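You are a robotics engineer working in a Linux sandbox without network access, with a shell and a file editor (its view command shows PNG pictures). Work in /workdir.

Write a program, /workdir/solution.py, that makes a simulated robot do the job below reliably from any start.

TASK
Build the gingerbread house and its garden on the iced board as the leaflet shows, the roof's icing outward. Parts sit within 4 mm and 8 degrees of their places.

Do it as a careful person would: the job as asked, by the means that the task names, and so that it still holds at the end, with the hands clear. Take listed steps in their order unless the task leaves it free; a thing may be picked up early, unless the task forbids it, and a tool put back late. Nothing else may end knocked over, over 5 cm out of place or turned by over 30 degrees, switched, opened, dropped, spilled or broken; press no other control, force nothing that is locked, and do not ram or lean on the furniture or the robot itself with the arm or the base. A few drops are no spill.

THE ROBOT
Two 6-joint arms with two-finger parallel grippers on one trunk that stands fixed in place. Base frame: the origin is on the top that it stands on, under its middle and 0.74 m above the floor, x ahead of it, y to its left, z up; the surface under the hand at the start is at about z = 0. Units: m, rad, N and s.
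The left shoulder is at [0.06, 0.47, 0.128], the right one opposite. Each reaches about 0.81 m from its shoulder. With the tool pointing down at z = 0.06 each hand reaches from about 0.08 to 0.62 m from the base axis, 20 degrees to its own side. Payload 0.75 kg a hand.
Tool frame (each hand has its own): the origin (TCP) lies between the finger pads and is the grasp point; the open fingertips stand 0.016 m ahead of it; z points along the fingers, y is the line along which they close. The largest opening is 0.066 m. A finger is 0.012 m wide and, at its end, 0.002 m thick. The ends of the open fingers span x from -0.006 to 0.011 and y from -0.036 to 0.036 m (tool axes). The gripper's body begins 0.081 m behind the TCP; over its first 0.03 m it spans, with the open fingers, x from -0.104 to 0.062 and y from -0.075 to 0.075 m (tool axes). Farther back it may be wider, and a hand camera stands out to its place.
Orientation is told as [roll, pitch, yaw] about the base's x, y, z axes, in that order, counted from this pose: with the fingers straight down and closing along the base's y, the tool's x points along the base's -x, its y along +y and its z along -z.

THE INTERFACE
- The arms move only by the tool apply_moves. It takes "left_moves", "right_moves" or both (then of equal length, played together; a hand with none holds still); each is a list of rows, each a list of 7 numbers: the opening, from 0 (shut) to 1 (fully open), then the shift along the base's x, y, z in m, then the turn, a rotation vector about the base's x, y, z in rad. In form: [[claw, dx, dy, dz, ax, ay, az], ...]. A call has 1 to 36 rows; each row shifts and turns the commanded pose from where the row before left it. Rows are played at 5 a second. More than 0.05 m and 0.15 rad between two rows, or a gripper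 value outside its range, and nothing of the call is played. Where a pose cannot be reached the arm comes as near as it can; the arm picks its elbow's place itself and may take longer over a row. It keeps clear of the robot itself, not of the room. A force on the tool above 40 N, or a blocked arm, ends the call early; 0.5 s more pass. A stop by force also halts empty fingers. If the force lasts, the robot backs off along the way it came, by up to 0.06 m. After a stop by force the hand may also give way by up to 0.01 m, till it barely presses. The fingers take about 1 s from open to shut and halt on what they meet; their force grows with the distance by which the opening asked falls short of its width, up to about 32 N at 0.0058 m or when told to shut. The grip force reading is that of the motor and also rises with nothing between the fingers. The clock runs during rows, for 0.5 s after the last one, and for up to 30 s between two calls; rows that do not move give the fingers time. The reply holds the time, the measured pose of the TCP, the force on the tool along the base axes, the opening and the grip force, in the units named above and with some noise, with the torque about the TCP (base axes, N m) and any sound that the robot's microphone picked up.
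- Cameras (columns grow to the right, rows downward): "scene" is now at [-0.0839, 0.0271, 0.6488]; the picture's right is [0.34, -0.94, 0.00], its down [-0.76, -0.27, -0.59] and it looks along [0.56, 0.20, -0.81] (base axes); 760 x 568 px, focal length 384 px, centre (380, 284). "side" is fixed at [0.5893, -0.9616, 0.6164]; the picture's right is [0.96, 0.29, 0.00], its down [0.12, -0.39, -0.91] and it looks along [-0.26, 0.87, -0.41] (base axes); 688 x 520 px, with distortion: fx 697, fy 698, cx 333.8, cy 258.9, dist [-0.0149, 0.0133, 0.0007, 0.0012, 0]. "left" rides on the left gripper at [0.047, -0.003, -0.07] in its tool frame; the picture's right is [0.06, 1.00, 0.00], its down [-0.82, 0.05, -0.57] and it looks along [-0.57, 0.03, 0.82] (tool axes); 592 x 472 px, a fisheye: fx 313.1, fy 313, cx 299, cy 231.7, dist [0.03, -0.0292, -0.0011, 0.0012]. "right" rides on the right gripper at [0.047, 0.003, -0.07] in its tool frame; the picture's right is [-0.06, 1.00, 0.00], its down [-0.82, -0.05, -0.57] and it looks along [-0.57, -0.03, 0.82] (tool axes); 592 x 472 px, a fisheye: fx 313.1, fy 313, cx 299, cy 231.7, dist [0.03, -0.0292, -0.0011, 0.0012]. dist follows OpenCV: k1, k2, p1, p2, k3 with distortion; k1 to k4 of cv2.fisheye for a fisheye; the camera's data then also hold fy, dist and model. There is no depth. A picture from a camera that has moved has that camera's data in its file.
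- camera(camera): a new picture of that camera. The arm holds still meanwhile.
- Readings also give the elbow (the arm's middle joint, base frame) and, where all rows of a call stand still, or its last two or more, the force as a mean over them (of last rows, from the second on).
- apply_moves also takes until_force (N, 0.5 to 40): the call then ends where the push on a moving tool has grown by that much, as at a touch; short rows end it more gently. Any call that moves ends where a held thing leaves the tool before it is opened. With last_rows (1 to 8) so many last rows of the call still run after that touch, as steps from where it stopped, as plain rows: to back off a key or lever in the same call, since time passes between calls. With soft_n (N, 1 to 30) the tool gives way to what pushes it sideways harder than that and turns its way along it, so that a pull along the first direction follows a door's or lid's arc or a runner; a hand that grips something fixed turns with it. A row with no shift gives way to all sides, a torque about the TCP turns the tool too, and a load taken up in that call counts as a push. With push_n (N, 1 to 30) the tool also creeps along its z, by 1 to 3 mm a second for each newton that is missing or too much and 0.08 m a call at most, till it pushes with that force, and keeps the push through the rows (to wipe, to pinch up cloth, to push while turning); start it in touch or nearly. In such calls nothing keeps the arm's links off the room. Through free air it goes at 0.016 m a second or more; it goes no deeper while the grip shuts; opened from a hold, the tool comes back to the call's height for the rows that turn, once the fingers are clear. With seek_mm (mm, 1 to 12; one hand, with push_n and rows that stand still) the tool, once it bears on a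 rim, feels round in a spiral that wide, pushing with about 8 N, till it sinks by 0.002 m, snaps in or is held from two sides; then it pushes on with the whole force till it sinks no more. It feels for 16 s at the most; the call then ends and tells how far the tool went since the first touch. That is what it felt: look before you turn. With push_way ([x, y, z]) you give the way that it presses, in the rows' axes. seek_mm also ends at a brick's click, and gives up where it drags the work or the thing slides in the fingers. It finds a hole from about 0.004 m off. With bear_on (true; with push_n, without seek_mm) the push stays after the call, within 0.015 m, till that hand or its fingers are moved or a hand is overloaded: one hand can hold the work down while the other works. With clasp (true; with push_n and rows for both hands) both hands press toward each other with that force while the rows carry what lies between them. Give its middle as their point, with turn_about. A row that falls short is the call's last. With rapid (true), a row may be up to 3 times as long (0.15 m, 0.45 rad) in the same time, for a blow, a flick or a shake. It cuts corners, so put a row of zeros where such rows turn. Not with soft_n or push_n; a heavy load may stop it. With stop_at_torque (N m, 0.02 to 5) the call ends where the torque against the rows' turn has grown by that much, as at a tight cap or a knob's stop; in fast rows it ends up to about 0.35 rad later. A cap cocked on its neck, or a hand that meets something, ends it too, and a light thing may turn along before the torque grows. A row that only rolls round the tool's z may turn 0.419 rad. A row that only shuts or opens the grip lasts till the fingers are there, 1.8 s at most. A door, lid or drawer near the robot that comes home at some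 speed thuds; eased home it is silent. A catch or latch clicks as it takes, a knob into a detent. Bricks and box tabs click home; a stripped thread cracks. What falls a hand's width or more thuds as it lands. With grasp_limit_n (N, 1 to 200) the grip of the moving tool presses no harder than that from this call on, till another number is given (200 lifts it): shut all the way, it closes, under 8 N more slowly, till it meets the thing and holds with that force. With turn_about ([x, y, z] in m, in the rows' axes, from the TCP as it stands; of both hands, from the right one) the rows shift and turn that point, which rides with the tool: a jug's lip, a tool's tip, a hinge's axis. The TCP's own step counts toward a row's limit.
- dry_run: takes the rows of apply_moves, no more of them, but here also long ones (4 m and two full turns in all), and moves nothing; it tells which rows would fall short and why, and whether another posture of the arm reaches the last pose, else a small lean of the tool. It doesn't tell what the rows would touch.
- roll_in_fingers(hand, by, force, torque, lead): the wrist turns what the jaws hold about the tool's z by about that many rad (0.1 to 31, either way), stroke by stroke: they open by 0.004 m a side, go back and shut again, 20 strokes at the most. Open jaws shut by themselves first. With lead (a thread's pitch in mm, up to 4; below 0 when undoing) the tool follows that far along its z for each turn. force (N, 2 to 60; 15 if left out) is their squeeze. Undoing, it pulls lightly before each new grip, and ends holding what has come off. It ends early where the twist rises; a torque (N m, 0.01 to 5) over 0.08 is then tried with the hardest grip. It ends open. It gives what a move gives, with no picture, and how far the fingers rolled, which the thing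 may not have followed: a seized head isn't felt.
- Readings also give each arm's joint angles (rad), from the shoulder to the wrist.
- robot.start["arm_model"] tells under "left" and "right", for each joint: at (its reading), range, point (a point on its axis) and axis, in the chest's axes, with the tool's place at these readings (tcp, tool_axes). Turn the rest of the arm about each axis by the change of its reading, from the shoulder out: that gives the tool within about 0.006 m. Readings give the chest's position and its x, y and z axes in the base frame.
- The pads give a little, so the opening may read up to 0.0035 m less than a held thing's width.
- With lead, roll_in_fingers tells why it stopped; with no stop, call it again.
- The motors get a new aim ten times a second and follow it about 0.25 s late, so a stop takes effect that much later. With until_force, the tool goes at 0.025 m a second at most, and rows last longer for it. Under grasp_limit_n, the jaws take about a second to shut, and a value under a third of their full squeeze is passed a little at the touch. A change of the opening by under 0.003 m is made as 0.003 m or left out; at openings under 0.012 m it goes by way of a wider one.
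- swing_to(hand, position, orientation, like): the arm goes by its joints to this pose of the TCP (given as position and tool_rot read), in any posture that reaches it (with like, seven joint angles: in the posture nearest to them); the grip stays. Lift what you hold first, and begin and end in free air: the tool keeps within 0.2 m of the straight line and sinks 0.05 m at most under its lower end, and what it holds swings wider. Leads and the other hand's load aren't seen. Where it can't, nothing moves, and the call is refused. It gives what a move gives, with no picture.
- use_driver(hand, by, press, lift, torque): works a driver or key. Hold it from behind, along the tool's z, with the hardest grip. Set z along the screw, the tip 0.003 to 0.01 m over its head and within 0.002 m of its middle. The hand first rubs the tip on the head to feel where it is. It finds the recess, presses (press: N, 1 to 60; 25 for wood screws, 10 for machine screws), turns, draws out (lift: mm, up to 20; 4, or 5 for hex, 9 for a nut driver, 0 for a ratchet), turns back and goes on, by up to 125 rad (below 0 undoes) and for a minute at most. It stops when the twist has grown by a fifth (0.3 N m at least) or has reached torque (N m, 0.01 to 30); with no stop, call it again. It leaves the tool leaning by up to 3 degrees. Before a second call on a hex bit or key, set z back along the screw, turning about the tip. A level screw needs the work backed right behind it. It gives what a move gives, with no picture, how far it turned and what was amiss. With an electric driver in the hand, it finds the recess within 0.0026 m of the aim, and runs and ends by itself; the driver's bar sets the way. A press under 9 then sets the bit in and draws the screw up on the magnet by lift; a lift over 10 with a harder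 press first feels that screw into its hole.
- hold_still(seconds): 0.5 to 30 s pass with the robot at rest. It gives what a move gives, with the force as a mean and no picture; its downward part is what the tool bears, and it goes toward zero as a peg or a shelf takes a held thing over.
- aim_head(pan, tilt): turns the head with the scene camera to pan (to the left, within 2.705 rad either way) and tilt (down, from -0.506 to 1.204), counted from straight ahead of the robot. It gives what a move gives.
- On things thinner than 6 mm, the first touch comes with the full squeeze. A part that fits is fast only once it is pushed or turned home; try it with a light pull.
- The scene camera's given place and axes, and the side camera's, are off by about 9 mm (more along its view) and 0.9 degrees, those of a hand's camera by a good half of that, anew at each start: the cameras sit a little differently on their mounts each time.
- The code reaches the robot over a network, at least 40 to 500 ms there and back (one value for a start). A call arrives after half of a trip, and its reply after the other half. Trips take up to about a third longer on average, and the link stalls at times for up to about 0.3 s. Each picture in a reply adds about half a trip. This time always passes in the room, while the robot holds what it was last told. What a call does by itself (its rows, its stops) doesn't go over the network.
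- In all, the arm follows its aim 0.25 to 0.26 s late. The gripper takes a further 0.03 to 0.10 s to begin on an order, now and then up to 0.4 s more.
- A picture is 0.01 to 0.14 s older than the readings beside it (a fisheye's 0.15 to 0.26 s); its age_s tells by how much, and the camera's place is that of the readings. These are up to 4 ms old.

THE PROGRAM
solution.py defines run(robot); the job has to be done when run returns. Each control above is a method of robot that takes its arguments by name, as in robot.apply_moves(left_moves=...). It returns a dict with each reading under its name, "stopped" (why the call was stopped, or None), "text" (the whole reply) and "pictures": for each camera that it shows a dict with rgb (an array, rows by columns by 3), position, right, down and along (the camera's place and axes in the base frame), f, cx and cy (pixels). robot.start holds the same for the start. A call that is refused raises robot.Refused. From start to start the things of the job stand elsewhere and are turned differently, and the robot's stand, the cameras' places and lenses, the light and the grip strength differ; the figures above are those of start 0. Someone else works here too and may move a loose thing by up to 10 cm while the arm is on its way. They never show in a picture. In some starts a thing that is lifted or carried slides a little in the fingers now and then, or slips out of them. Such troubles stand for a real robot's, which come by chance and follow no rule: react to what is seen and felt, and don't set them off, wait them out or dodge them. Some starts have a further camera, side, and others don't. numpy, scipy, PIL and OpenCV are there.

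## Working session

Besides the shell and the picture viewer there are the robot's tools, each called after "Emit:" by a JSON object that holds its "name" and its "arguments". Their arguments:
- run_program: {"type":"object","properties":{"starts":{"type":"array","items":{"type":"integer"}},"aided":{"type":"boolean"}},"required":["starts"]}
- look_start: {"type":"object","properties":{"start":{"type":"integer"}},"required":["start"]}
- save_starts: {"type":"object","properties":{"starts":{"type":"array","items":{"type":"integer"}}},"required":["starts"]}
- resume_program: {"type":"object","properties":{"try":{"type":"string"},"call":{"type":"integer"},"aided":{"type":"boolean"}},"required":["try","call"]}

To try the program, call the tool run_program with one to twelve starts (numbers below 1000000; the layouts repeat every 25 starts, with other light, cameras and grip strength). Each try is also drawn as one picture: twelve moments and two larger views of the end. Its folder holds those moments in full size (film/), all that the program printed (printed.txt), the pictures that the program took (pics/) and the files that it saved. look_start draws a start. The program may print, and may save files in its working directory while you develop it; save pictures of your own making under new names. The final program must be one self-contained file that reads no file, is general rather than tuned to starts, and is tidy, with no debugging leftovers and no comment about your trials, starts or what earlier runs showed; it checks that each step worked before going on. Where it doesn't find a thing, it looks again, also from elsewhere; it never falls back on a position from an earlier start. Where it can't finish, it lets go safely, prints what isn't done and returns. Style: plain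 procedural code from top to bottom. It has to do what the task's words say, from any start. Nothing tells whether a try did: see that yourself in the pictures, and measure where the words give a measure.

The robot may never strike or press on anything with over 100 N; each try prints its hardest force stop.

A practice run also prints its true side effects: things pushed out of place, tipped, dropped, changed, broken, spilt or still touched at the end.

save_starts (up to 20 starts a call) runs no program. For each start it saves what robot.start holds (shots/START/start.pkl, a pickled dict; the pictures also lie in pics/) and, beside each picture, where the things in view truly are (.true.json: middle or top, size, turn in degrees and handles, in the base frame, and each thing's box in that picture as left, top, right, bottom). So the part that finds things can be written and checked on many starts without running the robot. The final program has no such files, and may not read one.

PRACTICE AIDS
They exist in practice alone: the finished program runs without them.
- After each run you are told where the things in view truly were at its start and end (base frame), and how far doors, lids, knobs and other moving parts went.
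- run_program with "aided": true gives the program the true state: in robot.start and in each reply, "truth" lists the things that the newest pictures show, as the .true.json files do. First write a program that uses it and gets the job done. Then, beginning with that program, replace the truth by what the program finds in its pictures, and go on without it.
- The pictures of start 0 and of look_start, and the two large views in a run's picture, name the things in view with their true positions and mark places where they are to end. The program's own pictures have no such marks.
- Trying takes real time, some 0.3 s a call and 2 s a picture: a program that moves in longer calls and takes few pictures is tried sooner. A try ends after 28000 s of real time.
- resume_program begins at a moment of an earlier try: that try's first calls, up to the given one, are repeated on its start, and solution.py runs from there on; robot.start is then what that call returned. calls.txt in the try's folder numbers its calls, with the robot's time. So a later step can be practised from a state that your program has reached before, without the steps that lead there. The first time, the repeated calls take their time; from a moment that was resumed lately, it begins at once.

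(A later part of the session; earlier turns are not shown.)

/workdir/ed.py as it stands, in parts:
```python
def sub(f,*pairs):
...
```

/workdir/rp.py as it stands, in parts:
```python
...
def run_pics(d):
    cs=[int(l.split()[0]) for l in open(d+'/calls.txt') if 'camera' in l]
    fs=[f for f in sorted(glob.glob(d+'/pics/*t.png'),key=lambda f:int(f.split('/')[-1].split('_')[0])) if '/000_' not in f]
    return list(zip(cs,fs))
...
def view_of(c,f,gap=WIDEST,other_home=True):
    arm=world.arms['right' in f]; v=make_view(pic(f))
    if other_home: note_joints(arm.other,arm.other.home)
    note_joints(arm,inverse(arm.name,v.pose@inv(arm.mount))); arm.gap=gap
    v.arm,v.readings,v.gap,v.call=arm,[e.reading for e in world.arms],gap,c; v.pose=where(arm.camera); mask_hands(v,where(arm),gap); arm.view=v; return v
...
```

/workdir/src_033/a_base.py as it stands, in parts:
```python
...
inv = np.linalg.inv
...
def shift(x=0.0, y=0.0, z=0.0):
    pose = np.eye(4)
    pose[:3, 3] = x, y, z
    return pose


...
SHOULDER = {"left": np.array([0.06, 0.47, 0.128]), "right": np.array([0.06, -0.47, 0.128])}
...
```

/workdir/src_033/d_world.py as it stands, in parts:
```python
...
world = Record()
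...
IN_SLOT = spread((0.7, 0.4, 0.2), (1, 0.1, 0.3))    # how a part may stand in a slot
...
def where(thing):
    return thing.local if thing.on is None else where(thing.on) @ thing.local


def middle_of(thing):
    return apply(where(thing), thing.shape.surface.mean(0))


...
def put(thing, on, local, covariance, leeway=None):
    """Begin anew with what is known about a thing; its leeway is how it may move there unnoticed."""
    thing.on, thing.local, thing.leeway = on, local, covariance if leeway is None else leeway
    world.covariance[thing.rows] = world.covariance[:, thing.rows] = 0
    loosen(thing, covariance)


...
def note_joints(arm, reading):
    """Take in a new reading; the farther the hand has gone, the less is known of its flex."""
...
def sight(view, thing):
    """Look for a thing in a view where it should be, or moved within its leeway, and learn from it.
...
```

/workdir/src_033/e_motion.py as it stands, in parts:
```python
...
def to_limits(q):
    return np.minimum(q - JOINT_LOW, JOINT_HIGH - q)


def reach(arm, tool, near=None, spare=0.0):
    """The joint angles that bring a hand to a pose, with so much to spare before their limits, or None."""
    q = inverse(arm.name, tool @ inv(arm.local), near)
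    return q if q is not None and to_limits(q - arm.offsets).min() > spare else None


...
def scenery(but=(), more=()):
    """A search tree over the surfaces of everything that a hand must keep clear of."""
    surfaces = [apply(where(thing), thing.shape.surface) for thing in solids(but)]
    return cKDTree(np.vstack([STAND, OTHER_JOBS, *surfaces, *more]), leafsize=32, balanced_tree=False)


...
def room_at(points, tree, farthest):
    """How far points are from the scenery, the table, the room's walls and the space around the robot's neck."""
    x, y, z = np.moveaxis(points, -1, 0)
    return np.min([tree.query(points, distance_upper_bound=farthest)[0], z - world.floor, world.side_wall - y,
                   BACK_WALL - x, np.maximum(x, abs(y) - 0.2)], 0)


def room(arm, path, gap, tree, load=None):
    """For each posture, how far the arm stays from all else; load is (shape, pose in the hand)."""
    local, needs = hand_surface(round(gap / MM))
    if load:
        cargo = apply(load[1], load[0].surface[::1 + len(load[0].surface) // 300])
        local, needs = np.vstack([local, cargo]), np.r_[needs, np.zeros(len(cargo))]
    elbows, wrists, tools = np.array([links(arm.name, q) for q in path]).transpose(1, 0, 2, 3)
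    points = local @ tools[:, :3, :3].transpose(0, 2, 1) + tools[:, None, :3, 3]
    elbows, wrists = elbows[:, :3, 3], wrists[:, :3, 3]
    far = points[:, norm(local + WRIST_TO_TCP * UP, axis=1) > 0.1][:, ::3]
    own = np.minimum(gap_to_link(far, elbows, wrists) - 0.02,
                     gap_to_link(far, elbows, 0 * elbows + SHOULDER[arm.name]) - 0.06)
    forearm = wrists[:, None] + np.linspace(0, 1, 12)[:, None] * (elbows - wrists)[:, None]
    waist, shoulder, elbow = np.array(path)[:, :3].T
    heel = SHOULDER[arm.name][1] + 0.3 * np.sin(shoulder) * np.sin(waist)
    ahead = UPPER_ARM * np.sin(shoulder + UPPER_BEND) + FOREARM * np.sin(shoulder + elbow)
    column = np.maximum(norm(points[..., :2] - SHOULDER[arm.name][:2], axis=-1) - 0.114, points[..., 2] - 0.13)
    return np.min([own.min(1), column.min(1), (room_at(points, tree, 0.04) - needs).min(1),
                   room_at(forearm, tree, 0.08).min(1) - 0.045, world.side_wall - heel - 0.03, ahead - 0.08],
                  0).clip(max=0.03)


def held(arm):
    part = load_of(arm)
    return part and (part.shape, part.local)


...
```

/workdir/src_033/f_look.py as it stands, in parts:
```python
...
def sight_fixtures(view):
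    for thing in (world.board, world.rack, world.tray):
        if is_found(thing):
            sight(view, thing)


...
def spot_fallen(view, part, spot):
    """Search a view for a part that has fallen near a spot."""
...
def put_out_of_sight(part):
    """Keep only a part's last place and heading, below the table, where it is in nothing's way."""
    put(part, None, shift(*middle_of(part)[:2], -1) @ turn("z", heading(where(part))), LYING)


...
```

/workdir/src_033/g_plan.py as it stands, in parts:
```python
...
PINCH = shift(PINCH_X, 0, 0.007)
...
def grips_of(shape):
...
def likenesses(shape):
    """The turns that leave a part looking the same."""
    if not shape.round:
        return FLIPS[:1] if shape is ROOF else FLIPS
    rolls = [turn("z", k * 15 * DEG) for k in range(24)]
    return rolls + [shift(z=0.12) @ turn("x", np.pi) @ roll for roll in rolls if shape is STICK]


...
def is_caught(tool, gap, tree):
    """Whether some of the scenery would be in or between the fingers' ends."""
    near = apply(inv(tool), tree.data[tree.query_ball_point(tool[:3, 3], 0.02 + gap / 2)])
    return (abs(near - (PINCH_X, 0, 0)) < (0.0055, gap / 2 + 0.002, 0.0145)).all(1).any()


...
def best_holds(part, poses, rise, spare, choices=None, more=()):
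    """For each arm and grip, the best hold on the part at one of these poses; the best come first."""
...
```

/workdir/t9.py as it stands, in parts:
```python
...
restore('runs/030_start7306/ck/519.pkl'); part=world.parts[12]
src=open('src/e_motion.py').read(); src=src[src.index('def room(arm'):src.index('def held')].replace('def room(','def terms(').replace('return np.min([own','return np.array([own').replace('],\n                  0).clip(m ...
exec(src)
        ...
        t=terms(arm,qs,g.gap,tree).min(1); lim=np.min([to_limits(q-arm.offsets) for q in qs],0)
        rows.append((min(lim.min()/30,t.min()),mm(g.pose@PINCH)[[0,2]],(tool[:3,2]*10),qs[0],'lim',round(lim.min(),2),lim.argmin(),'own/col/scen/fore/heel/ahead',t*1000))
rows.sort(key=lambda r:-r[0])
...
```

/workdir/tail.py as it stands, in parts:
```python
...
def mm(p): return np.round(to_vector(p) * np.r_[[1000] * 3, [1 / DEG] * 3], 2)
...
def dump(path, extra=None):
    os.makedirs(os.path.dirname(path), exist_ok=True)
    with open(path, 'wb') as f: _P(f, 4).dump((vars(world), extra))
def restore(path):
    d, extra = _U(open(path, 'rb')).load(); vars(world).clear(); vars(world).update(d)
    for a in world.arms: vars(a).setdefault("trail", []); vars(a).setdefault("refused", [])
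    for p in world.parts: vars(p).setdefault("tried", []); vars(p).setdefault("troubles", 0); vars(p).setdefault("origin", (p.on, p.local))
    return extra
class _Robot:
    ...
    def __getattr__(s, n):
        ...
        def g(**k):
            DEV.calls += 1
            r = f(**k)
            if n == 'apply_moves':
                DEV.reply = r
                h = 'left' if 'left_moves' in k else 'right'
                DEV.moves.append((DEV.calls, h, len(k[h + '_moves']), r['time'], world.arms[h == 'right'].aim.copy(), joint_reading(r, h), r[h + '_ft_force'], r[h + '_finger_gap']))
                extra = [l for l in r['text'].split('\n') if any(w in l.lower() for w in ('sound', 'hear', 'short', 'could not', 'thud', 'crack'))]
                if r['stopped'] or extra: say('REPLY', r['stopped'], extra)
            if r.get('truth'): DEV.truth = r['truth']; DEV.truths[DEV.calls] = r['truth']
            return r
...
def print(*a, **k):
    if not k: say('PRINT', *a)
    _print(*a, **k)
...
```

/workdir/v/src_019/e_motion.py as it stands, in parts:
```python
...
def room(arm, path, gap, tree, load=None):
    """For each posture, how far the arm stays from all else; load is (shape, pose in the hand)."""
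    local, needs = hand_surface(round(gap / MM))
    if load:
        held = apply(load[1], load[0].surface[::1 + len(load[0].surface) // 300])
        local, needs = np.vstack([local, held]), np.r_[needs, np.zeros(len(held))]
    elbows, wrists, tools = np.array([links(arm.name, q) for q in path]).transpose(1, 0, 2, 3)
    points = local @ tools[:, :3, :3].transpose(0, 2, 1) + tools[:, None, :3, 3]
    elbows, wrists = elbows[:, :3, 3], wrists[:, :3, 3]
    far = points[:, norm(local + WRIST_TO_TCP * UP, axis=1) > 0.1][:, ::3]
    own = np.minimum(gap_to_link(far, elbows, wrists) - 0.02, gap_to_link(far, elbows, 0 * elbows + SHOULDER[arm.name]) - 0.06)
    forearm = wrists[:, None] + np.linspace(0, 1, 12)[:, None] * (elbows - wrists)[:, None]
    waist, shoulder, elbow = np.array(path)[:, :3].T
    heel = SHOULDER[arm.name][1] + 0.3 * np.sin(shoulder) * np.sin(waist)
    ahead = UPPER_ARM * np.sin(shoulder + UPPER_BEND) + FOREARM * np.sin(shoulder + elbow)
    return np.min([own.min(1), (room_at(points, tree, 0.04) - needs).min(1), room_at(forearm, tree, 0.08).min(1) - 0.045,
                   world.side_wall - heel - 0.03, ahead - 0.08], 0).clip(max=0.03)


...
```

View /workdir/v/a.png

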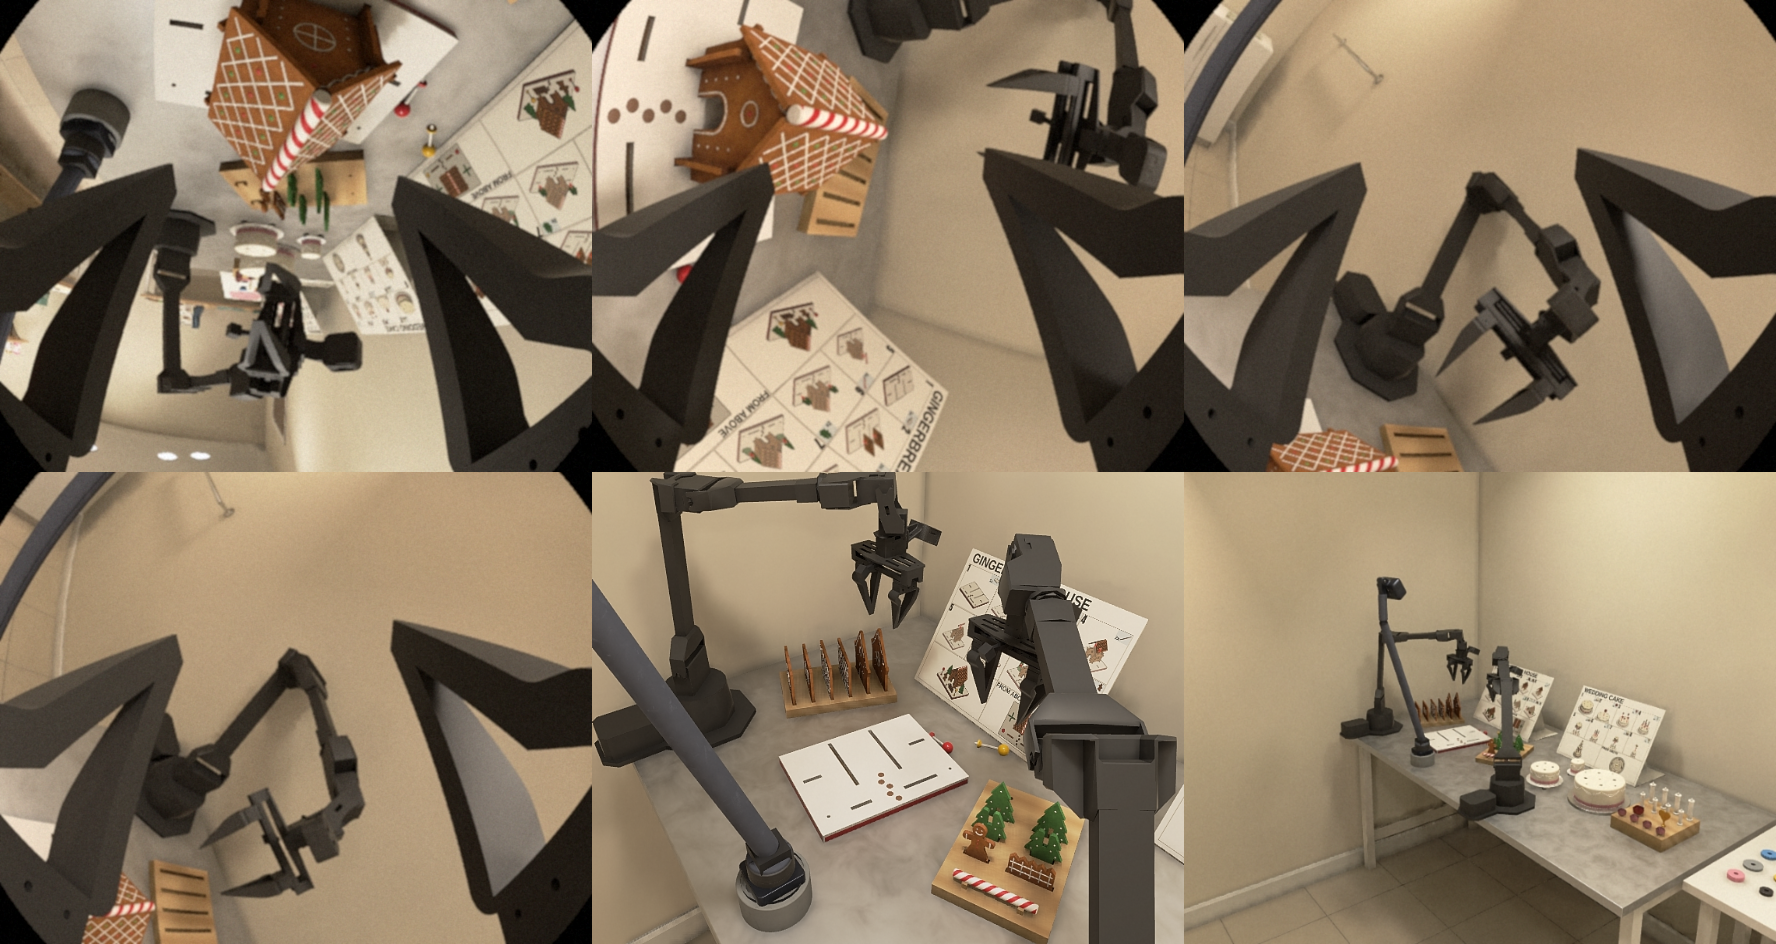

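```bash
cd /workdir && python3 - <<'E'
from ed import sub
sub('e','''    heel = SHOULDER[arm.name][1] + 0.3 * np.sin(shoulder) * np.sin(waist)
''','''    heel = 0.3 * np.sin(shoulder) * np.sin(waist) + 0.05 * abs(np.cos(waist)) + 0.022 * abs(np.sin(waist))
''','''room_at(forearm, tree, 0.08).min(1) - 0.045, world.side_wall - heel - 0.03, ahead - 0.08],
                  0).clip(max=0.03)''','''room_at(forearm, tree, 0.08).min(1) - 0.045, world.side_wall - SHOULDER[arm.name][1] - heel,
                   ahead - 0.08], 0).clip(max=0.03)''')
E
sed -i "s/('sound', 'hear', 'short', 'could not', 'thud', 'crack')/('sound', 'hear', 'short', 'could not', 'thud', 'crack', 'leant', 'touch', 'struck', 'bump')/" tail.py
cat > t13.py <<'E'
from rp import *
restore('rp_033_start63510.pkl'); ps=dict(run_pics('runs/033_start63510'))
for k in range(3): p=world.parts[k]; put(p,world.board,p.goal,IN_SLOT)
part=world.parts[3]; spot=middle_of(part)[:2]; put_out_of_sight(part); part.lost=True
for c in (190,196,202):
    v=view_of(c,ps[c]); sight_fixtures(v)
    if spot_fallen(v,part,spot): break
for c in (186,188,192,194):
    v=view_of(c,ps[c]); sight(v,world.board); sight(v,part); sight(v,world.parts[5])
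part.lost=False
for a in world.arms: note_joints(a,a.home)
print(mm(inv(where(world.rack))@where(part)), mm(world.parts[5].local))
dump('/workdir/g63510.pkl')
E
python3 t13.py; cat > t14.py <<'E'
from dv import *
restore('g63510.pkl'); part=world.parts[3]
src=open('src/e_motion.py').read(); src=src[src.index('def room(arm'):src.index('def held')].replace('def room(','def terms(').replace('return np.min([own','return np.array([own').replace('], 0).clip(max=0.03)','])')
exec(src)
tree=scenery([part]); rows=[]; print(len(grips_of(part.shape)), len(best_holds(part,[where(part)],.02,.02)))
for g in grips_of(part.shape):
  for like in likenesses(part.shape):
    arm=world.arms[0]; tool=where(part)@like@g.pose; qs=[reach(arm,t,None,-1) for t in (tool,tool@g.back,shift(z=.02)@tool)]
    if all(q is not None for q in qs) and tool[2,2]<.2:
        t=terms(arm,qs,g.gap,tree).min(1); lim=np.min([to_limits(q-arm.offsets) for q in qs],0)
        rows.append((min(lim.min()/30,t.min()),mm(like@g.pose@PINCH)[[0,2]],(tool[:3,2]*10),qs[0],'lim',round(lim.min(),2),lim.argmin(),is_caught(tool,g.gap,tree),'own/col/scen/fore/heel/ahead',t*1000))
rows.sort(key=lambda r:-r[0])
for r in rows[:40:2]: print(*r[1:])
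E
python3 t14.py
```

```text
[0]   sight 190l board ok 280/0.76s2 280/0.76s2 280/0.76s2 280/0.76s2 [ 2.4 -1.  -0.7 -0.1 -0.3  0.1] 
[0]   sight 190l rack ok 231/0.52s-1 234/0.52s-1 234/0.52s-1 237/0.53s8 [-1.3 -0.2  1.1 -0.   0.   0. ] 
[0]   sight 190l tray ok 168/0.96s1 [-0.  -0.1 -0.1  0.   0.   0. ] 
[0] FALLEN 190 window gable True [349.4 410.1  60.2  36.9 -43.1 -92.5] None
[0]   sight 186l board ok 189/0.90s2 [ 2.5 -1.  -0.9  0.1 -0.2  0.2] 
[0]   sight 186l window gable ok 111/0.68s2 109/0.66s2 111/0.68s2 110/0.67s2 [ 0.6 -1.9 -0.9  0.1 -0.1  0.1] eye-9,9,14
[0]   sight 186l roof panel NO 30/0.65s49 eye-9,3,18
[0]   sight 188l board NO 40/0.89s-1 40/0.89s-1 40/0.89s-1 40/0.89s-1 
[0]   sight 188l window gable ok 149/0.88s5 [-2.1  2.4 -0.2  0.   0.1 -0.3] eye14,15,12
[0]   sight 188l roof panel ok 9/0.17s-1 27/0.56s-1 41/0.95s72 38/0.93s71 [ 1.2  0.6 -1.4  8.1  0.   0.4] eye14,8,20
[0]   sight 192l board NO 14/1.00s-1 14/1.00s-1 14/1.00s-1 15/1.00s-1 
[0]   sight 192l window gable ok 132/0.86s2 [-0.7 -0.7  1.3 -0.   0.2  0. ] eye17,8,13
[0]   sight 192l roof panel ok 22/0.71s11 24/0.77s13 24/0.77s13 24/0.80s18 [0.8 0.9 1.  0.8 0.3 0.5] eye17,5,15
[0]   sight 194l board NO 0/0.00s-1 0/0.00s-1 0/0.00s-1 0/0.00s-1 
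[0]   sight 194l window gable ok 104/0.68s1 104/0.68s2 104/0.68s2 104/0.68s2 [ 0.2  0.1  0.8 -0.  -0.1  0.1] eye0,13,8
[0]   sight 194l roof panel ok 47/0.89s13 [-1.5 -0.1 -0.3  0.7 -0.2 -0.5] eye0,12,15
[  1.2 102.2  20.2  50.3   0.3  -0. ] [-0.  21.   7.8  9.3  0.1  0.3]
178 0
[ -2.3 109.4] [ 5.8 -6.  -5.6] [ 0.5 -0.3  2.8 -1.3  1.   0.3] lim 0.25 2 True own/col/scen/fore/heel/ahead [ 66.    0.6  -0.6  31.7 164.9  70.9]
[-13.6 100.6] [ 5.8 -6.  -5.6] [ 0.5 -0.3  2.7 -1.3  1.   0.4] lim 0.28 2 True own/col/scen/fore/heel/ahead [ 77.5  11.2  -0.9  20.4 156.9  83.8]
[19.6 93.8] [ 5.2  7.9 -3.2] [-1.   0.2  2.4  1.1  1.5  2.7] lim 0.17 5 True own/col/scen/fore/heel/ahead [ 46.2  40.8  -0.9  20.2 169.1 201.1]
[30.2 81.3] [ 6.5  6.1 -4.5] [-1.   0.1  2.5  1.2  1.3  2.7] lim 0.16 5 False own/col/scen/fore/heel/ahead [ 65.   28.8  -1.4  84.7 133.7 168.7]
[  9.  105.1] [ 5.2  7.9 -3.2] [-1.   0.2  2.4  1.1  1.5  2.7] lim 0.17 5 True own/col/scen/fore/heel/ahead [ 45.9  28.5  -1.6  28.5 155.1 187.4]
[20.2 91.3] [ 6.5  6.1 -4.5] [-1.   0.   2.5  1.2  1.3  2.7] lim 0.14 5 True own/col/scen/fore/heel/ahead [ 59.2  26.3  -1.6  85.2 119.5 156.1]
[24.7 90.9] [ 7.8  1.4 -6.2] [-0.8 -0.3  2.8  1.4  0.7 -0.4] lim 0.24 2 True own/col/scen/fore/heel/ahead [60.3  6.  -1.6 45.5  1.1 57.7]
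[30.6 79.9] [ 6.5  6.1 -4.5] [-1.   0.1  2.5  1.2  1.3  2.7] lim 0.16 5 False own/col/scen/fore/heel/ahead [ 65.1  29.8  -1.7  85.3 135.1 169.7]
[ -1.5 111.2] [ 5.8 -6.  -5.6] [ 0.5 -0.3  2.8 -1.3  1.   0.3] lim 0.24 2 True own/col/scen/fore/heel/ahead [ 64.7  -0.6  -1.8  32.9 166.5  69.4]
[  2.3 109.4] [ 7.4  3.9 -5.5] [-0.9 -0.3  2.7  1.3  1.   2.8] lim -0.01 5 True own/col/scen/fore/heel/ahead [37.7  6.6 -1.8 77.3 30.4 83.2]
[-24.8  94. ] [ 7.4  3.9 -5.5] [-0.8 -0.3  2.8  1.4  0.9  2.8] lim -0.01 5 True own/col/scen/fore/heel/ahead [32.9 -1.4 -1.9 56.8 11.4 68.6]
[ 13.6 100.6] [ 7.4  3.9 -5.5] [-1.  -0.2  2.7  1.3  1.   2.8] lim 0.03 5 True own/col/scen/fore/heel/ahead [43.4 18.1 -2.2 83.8 47.5 96.3]
[-36.4  79.5] [ 6.9 -3.7 -6.2] [ 0.4 -0.3  2.8 -1.6  0.6 -2.7] lim 0.05 5 False own/col/scen/fore/heel/ahead [ 57.3   4.   -2.3  59.3 153.7  48.1]
[40.2 71.2] [ 6.5  6.1 -4.5] [-1.   0.1  2.4  1.2  1.3  2.7] lim 0.17 5 False own/col/scen/fore/heel/ahead [ 64.2  37.7  -2.4  82.2 147.4 181.3]
[-23.9  90. ] [ 5.8 -6.  -5.6] [ 0.5 -0.2  2.7 -1.3  1.   0.4] lim 0.31 2 False own/col/scen/fore/heel/ahead [ 80.9  23.4  -2.6  11.6 146.8  96.9]
[36.4 79.5] [ 7.8  1.4 -6.2] [-0.9 -0.3  2.7  1.5  0.7 -0.5] lim 0.27 2 False own/col/scen/fore/heel/ahead [73.7 19.  -2.6 67.6 21.2 71.9]
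[20.6 89.9] [ 6.5  6.1 -4.5] [-1.   0.1  2.5  1.2  1.3  2.7] lim 0.14 5 True own/col/scen/fore/heel/ahead [ 60.1  25.4  -2.6  85.7 120.9 157.1]
[-37.7  77.6] [ 6.9 -3.7 -6.2] [ 0.4 -0.3  2.8 -1.6  0.7  0.4] lim 0.22 2 False own/col/scen/fore/heel/ahead [ 74.   10.   -2.7  51.5 152.9  56.1]
[  0.1 111.4] [ 6.5  6.1 -4.5] [-1.  -0.1  2.6  1.2  1.3  2.7] lim 0.09 5 True own/col/scen/fore/heel/ahead [ 42.1  25.8  -2.9  86.5  89.4 130.9]
[-26.  89.] [ 6.9 -3.7 -6.2] [ 0.4 -0.4  2.8 -1.5  0.6  0.4] lim 0.2 2 False own/col/scen/fore/heel/ahead [ 59.8  -2.8  -2.9  61.4 158.9  41.5]
```

```bash
cd /workdir && ls && wc -l src/*.py && cat build.py
```

```text
ba.py
body.pkl
build.py
cl
cr.py
dev.py
dv.py
e1.py
e2.py
e3.py
e4.py
e5.py
e6.py
ed.py
exp1.py
exp2.py
exp3.py
exp4.py
exp5.py
exp6.py
explib.py
final_033.py
fing.pkl
fing0.py
fing1.py
g63510.pkl
geo.py
ins.py
kin0.py
kin1.pkl
kin1.py
kin2.pkl
kin2.py
lg
m.py
mont.py
pics
plotj.py
pm.py
rk.py
rk_023.pkl
rk_030.pkl
rp.py
rp_033_start63510.pkl
rp_033_start74612.pkl
runs
shapeba.py
shots
so.py
solution.py
src
src_030
src_033
st.py
start0
sv.py
t1.py
t10.py
t11.py
t12.py
t13.py
t14.py
t2.py
t3.py
t4.py
t5.py
t6.py
t7.py
t8.py
t9.py
tail.py
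tb.py
tb2.py
tbody.py
tbody2.py
tbody3.py
tf.py
tfall.py
tfall2.py
tg.py
ti.py
tj.py
tk.py
tl.py
tl2.py
tm.py
tmoved.py
tn.py
tp.py
tp2.py
tp3.py
tp_a.txt
tp_a2.txt
tp_b.txt
tp_b2.txt
tpa.txt
tpb.txt
tq.py
tq2.py
tr.py
tr.sh
tro.py
truth.pkl
ts.py
tsag.py
tt.py
tu.py
tv.py
tw.py
tw2.py
tw3.py
tx.py
v
   194 src/a_base.py
   214 src/b_shapes.py
   223 src/c_vision.py
   261 src/d_world.py
   262 src/e_motion.py
   252 src/f_look.py
   188 src/g_plan.py
   411 src/h_skills.py
   186 src/z_main.py
  2191 total
import glob,sys
# build.py [final] [resume=path] [exp=file]
s=''.join(open(f).read() for f in sorted(glob.glob('/workdir/src/*.py')))
opt=dict((a.split('=')+[''])[:2] for a in sys.argv[1:])
if 'final' not in opt:
    s+='\nRESUME = %r\n'%opt.get('resume')+open('/workdir/tail.py').read()+(open(opt['exp']).read() if 'exp' in opt else '')
open('/workdir/solution.py','w').write(s); compile(s,'solution.py','exec'); print(s.count('\n'),'lines')
```

```bash
cd /workdir && cat src/g_plan.py
```

```text
# ---------------------------------------------------------------- choosing grips
# A grip is the pose of the tool in a part's frame, with the gap to come with and a cost.  A hold is a grip by an
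# arm on the part at some pose.  Where no hold serves both to take a part and to set it, it is handed over.

PINCH = shift(PINCH_X, 0, 0.007)
FLIPS = (np.eye(4), turn("z", np.pi))
BACK = 0.035                                        # how far open fingers draw back to be clear of a part

# Where a plate has two rims to grip: x and z in mm, their direction in degrees, their distance, and the play around.
RIMS = {LOWER_TREE: (0, 8, 0, 32, 12), POINTED_TREE: (0, 2, 0, 32, 12), MAN: (0, 4, 0, 36, 12),
        FENCE: (0, 21.5, 90, 43, 12), DOOR_GABLE: (37.25, 15, 0, 45.5, 12), WINDOW_GABLE: (53.35, 15, 0, 13.3, 4),
        WALL: (54.35, 65, 0, 15.3, 4)}


def make_grips(shape, pinch, width, cost):
    """The two grips at a pinch, each with the pose from which the fingers set out clear of the part."""
    grips = []
    for flip in FLIPS:
        pose = pinch @ flip @ inv(PINCH)
        points = apply(inv(pose), shape.surface)
        back = max(0.015 + 0.012 - points[abs(points[:, 0] - PINCH_X) < 0.02, 2].min(), 0.03)
        grips.append(Record(pose=pose, back=shift(z=-back), gap=width + 0.012, width=width, cost=cost))
    return grips


@cache
def grips_of(shape):
    grips = []
    if shape is STICK:
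        for angle, station in product(range(-45, 46, 15), (0.06, 0.035, 0.085)):
            grips += make_grips(shape, shift(z=station) @ turn("y", (90 + angle) * DEG) @ shift(z=-0.0035), 0.012,
                                abs(angle) / 60 + 20 * abs(station - 0.06))[:1]
    elif shape.round:
        stem = [(0.031, angle) for angle in range(60, 121, 15)] + [(0.024, 90), (0.024, 120), (0.037, 60), (0.037, 90)]
        for (station, angle), short in product(stem, (0.0035, 0.0055)):
            grips += make_grips(shape, shift(z=station) @ turn("y", angle * DEG) @ shift(z=-short), 0.004,
                                400 * (short - 0.0035) + 30 * abs(station - 0.031))
        for angle, short in product(range(60, 181, 15), (0, 0.003)):
            grips += make_grips(shape, shift(z=0.057) @ turn("y", angle * DEG) @ shift(z=-short), 0.022,
                                0.3 + 200 * short)
    else:
        outline, middle = np.float32(shape.outline), shape.surface.mean(0) * (1, 0, 1)
        pad = box((-6.5, 0, 6.5), [0], (-11, -5, 0, 4, 9))
        for angle, lane in product(range(-120, 121, 15), np.linspace(-0.3, 0.3, 7) * np.ptp(outline, axis=0).max()):
            for depth in np.arange(-0.09, 0.02, 0.002):
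                pinch = shift(*middle) @ turn("y", (180 + angle) * DEG) @ shift(lane, 0, depth)
                if sum(cv2.pointPolygonTest(outline, spot[::2], False) < 0 for spot in apply(pinch, pad)) < 3:
                    if apply(inv(pinch), shape.surface)[:, 2].min() > -0.04:
                        grips += make_grips(shape, pinch, 0.006, abs(angle) / 120 + 25 * abs(pinch[0, 3]))
                    break
        for angle in range(-70, 71, 10) if shape is POINTED_TREE else ():
            grips += make_grips(shape, shift(z=0.064) @ turn("y", (180 + angle) * DEG), 0.006, abs(angle) / 120)
    return grips


def rim_grips(shape):
    """The grips across the rims of a plate that lies on its face."""
    x, z, across, width, play = np.multiply(RIMS[shape], (MM, MM, DEG, MM, MM))
    pinch = shift(x, 0, z) @ turn("y", across) @ from_axes(UP, (0, -1, 0), (0, 0.0065, 0))
    return [Record(**{**vars(grip), "gap": width + play}) for grip in make_grips(shape, pinch, width, 0.0)]


@cache
def likenesses(shape):
    """The turns that leave a part looking the same."""
    if not shape.round:
        return FLIPS[:1] if shape is ROOF else FLIPS
    rolls = [turn("z", k * 15 * DEG) for k in range(24)]
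    return rolls + [shift(z=0.12) @ turn("x", np.pi) @ roll for roll in rolls if shape is STICK]


def strain(q):
    """A cost for a posture that is near its limits or has the forearm twisted."""
    return np.clip(0.4 - to_limits(q), 0, None).sum() * 2 + 0.3 * abs(q[3])


def is_caught(tool, gap, tree):
    """Whether some of the scenery would be in or between the fingers' ends."""
    near = apply(inv(tool), tree.data[tree.query_ball_point(tool[:3, 3], 0.02 + gap / 2)])
    return (abs(near - (PINCH_X, 0, 0)) < (0.0055, gap / 2 + 0.002, 0.0145)).all(1).any()


def try_hold(arm, grip, pose, rise, tree, spare):
    """The hold on a part at a pose, if the hand can come there open and can lift the part from there.

    The joints keep so much to spare, and the hand room in proportion; below zero, it uses up some of its margin."""
    tool, within = pose @ grip.pose, max(spare, 0.01)
    path = [reach(arm, tool, None, within)] if tool[2, 2] < 0.2 else [None]
    for other in (tool @ grip.back, shift(z=rise / 2) @ tool, shift(z=rise) @ tool):
        if path[-1] is None:
            return None
        path.append(reach(arm, other, path[0], within))
    clear = -1 if path[-1] is None or is_caught(tool, grip.gap, tree) else room(arm, path, grip.gap, tree).min()
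    if clear < 0.02 * spare or any(norm(q - refused) < 0.2 for q, refused in product(path, arm.refused)):
        return None
    crowding = 0.004 / clear if clear > 0.001 else 5 - 1000 * clear
    return Record(arm=arm, grip=grip, pose=pose, q=path[0],
                  cost=grip.cost + strain(path[0]) + crowding + 0.5 * (1 + tool[2, 2]))


def best_holds(part, poses, rise, spare, choices=None, more=()):
    """For each arm and grip, the best hold on the part at one of these poses; the best come first."""
    tree, holds = scenery([part], more), []
    for arm, grip in choices or product(world.arms, grips_of(part.shape)):
        options = [try_hold(arm, grip, pose @ like, rise, tree, spare)
                   for pose, like in product(poses, likenesses(part.shape))]
        holds += sorted(filter(None, options), key=lambda hold: hold.cost)[:1]
    return sorted(holds, key=lambda hold: hold.cost)


def finished_house():
    """The surfaces of the parts as they will stand on the board."""
    return [apply(where(world.board) @ part.goal, part.shape.surface) for part in world.parts[:-2]]


def release_poses(part):
    """Where a part may be let go: a roof panel stands steeper in its hooks, and the stick hangs over the ridge."""
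    goal = where(world.board) @ part.goal
    if part.shape is ROOF:
        return [goal @ steeper(angle * DEG) for angle in (14, 20, 26)]
    return [shift(z=0.0055 * (part.shape is STICK)) @ goal]


def steeper(angle):
    """The move of a roof panel that is raised by an angle while its foot stays in the hooks."""
    return shift(0, 0.003, 0.006 * np.sin(angle)) @ turn("x", angle) @ shift(y=-0.003)


def meeting(part, giver, first, second, tree):
    """The postures in which the other hand can take a part with the second grip, or None."""
    taker = giver.other
    hand = cKDTree(hand_surface(round(first.gap / MM))[0])
    options = []
    for like in likenesses(part.shape):
        theirs = inv(first.pose) @ like @ second.pose
        if theirs[2, 2] < 0.5 and theirs[2, 2] > -0.99:
            points, needs = hand_surface(round(second.gap / MM))
            if (hand.query(apply(theirs, points), distance_upper_bound=0.03)[0] - 2 * needs).min() > 0.005:
                options.append((like, theirs))
    found = []
    for k in range(60 * bool(options)):
        like, theirs = options[k % len(options)]
        inner = from_axes(UP - theirs[:3, 2], UP + theirs[:3, 2], theirs[:3, 3] / 2)
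        tip = RANDOM.uniform(-0.3, 1.4)
        outer = from_axes((0, -SHOULDER[giver.name][1], 0), (np.sin(tip), 0, -np.cos(tip)),
                          RANDOM.normal((0.3, 0.02, 0.24), 0.035))
        tool = outer @ from_vector(np.r_[0, 0, 0, RANDOM.normal(0, 0.3, 3)]) @ inv(inner)
        postures = [reach(giver, tool @ move, None, 0.15) for move in (np.eye(4), first.back)]
        postures += [reach(taker, tool @ move, None, 0.15) for move in (theirs, theirs @ second.back)]
        if all(q is not None for q in postures) and min(room(giver, postures[:2], first.gap, tree).min(),
                                                        room(taker, postures[2:], second.gap, tree).min()) > MARGIN:
            found.append(Record(q=postures[0], like=like, grip=second,
                                cost=strain(postures[0]) + strain(postures[2])))
            if len(found) == 6:
                break
    return min(found, key=lambda each: each.cost, default=None)


def relay(part, giver, grip, ends, count, tree):
    """The first of so many handovers by which a part gets from a grip to a hold at its goal, or None."""
    grips = [end.grip for end in ends if (end.arm is giver) == (count == 2)]
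    if grips and count > 1:
        grips = sorted(grips_of(part.shape), key=lambda each: each.cost)
    for second in grips:
        handover = meeting(part, giver, grip, second, tree)
        if handover and (count == 1 or relay(part, giver.other, second, ends, count - 1, tree)):
            return handover
    return None


def plan(part, starts, spare):
    """Of some holds, the one to begin with, and either the hold at the goal or the handover that comes next."""
    poses, rise, tree = release_poses(part), part.entry + 0.02, scenery([part])
    for directly, by_handover in ((spare, 0.12), (0.4 * spare, 0.05), (spare - 0.17, -0.05)):
        ends = best_holds(part, poses, rise, directly, [(start.arm, start.grip) for start in starts])
        pairs = [(a, b) for a, b in product(starts, ends) if a.arm is b.arm and a.grip is b.grip]
        if pairs:
            return *min(pairs, key=lambda pair: pair[0].cost + pair[1].cost), None
        ends = best_holds(part, poses, rise, by_handover)
        pairs = [(a, b) for a, b in product(starts, ends) if a.arm is not b.arm]
        choices = [(a, [b], 1) for a, b in sorted(pairs, key=lambda pair: pair[0].cost + pair[1].cost)[:1500]]
        for start, goals, count in choices + [(a, ends, count) for count in (2, 3) for a in starts[:6]]:
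            handover = relay(part, start.arm, start.grip, goals, count, tree)
            if handover:
                return start, None, handover
    raise Trouble("no way was found to bring it to its place")
```

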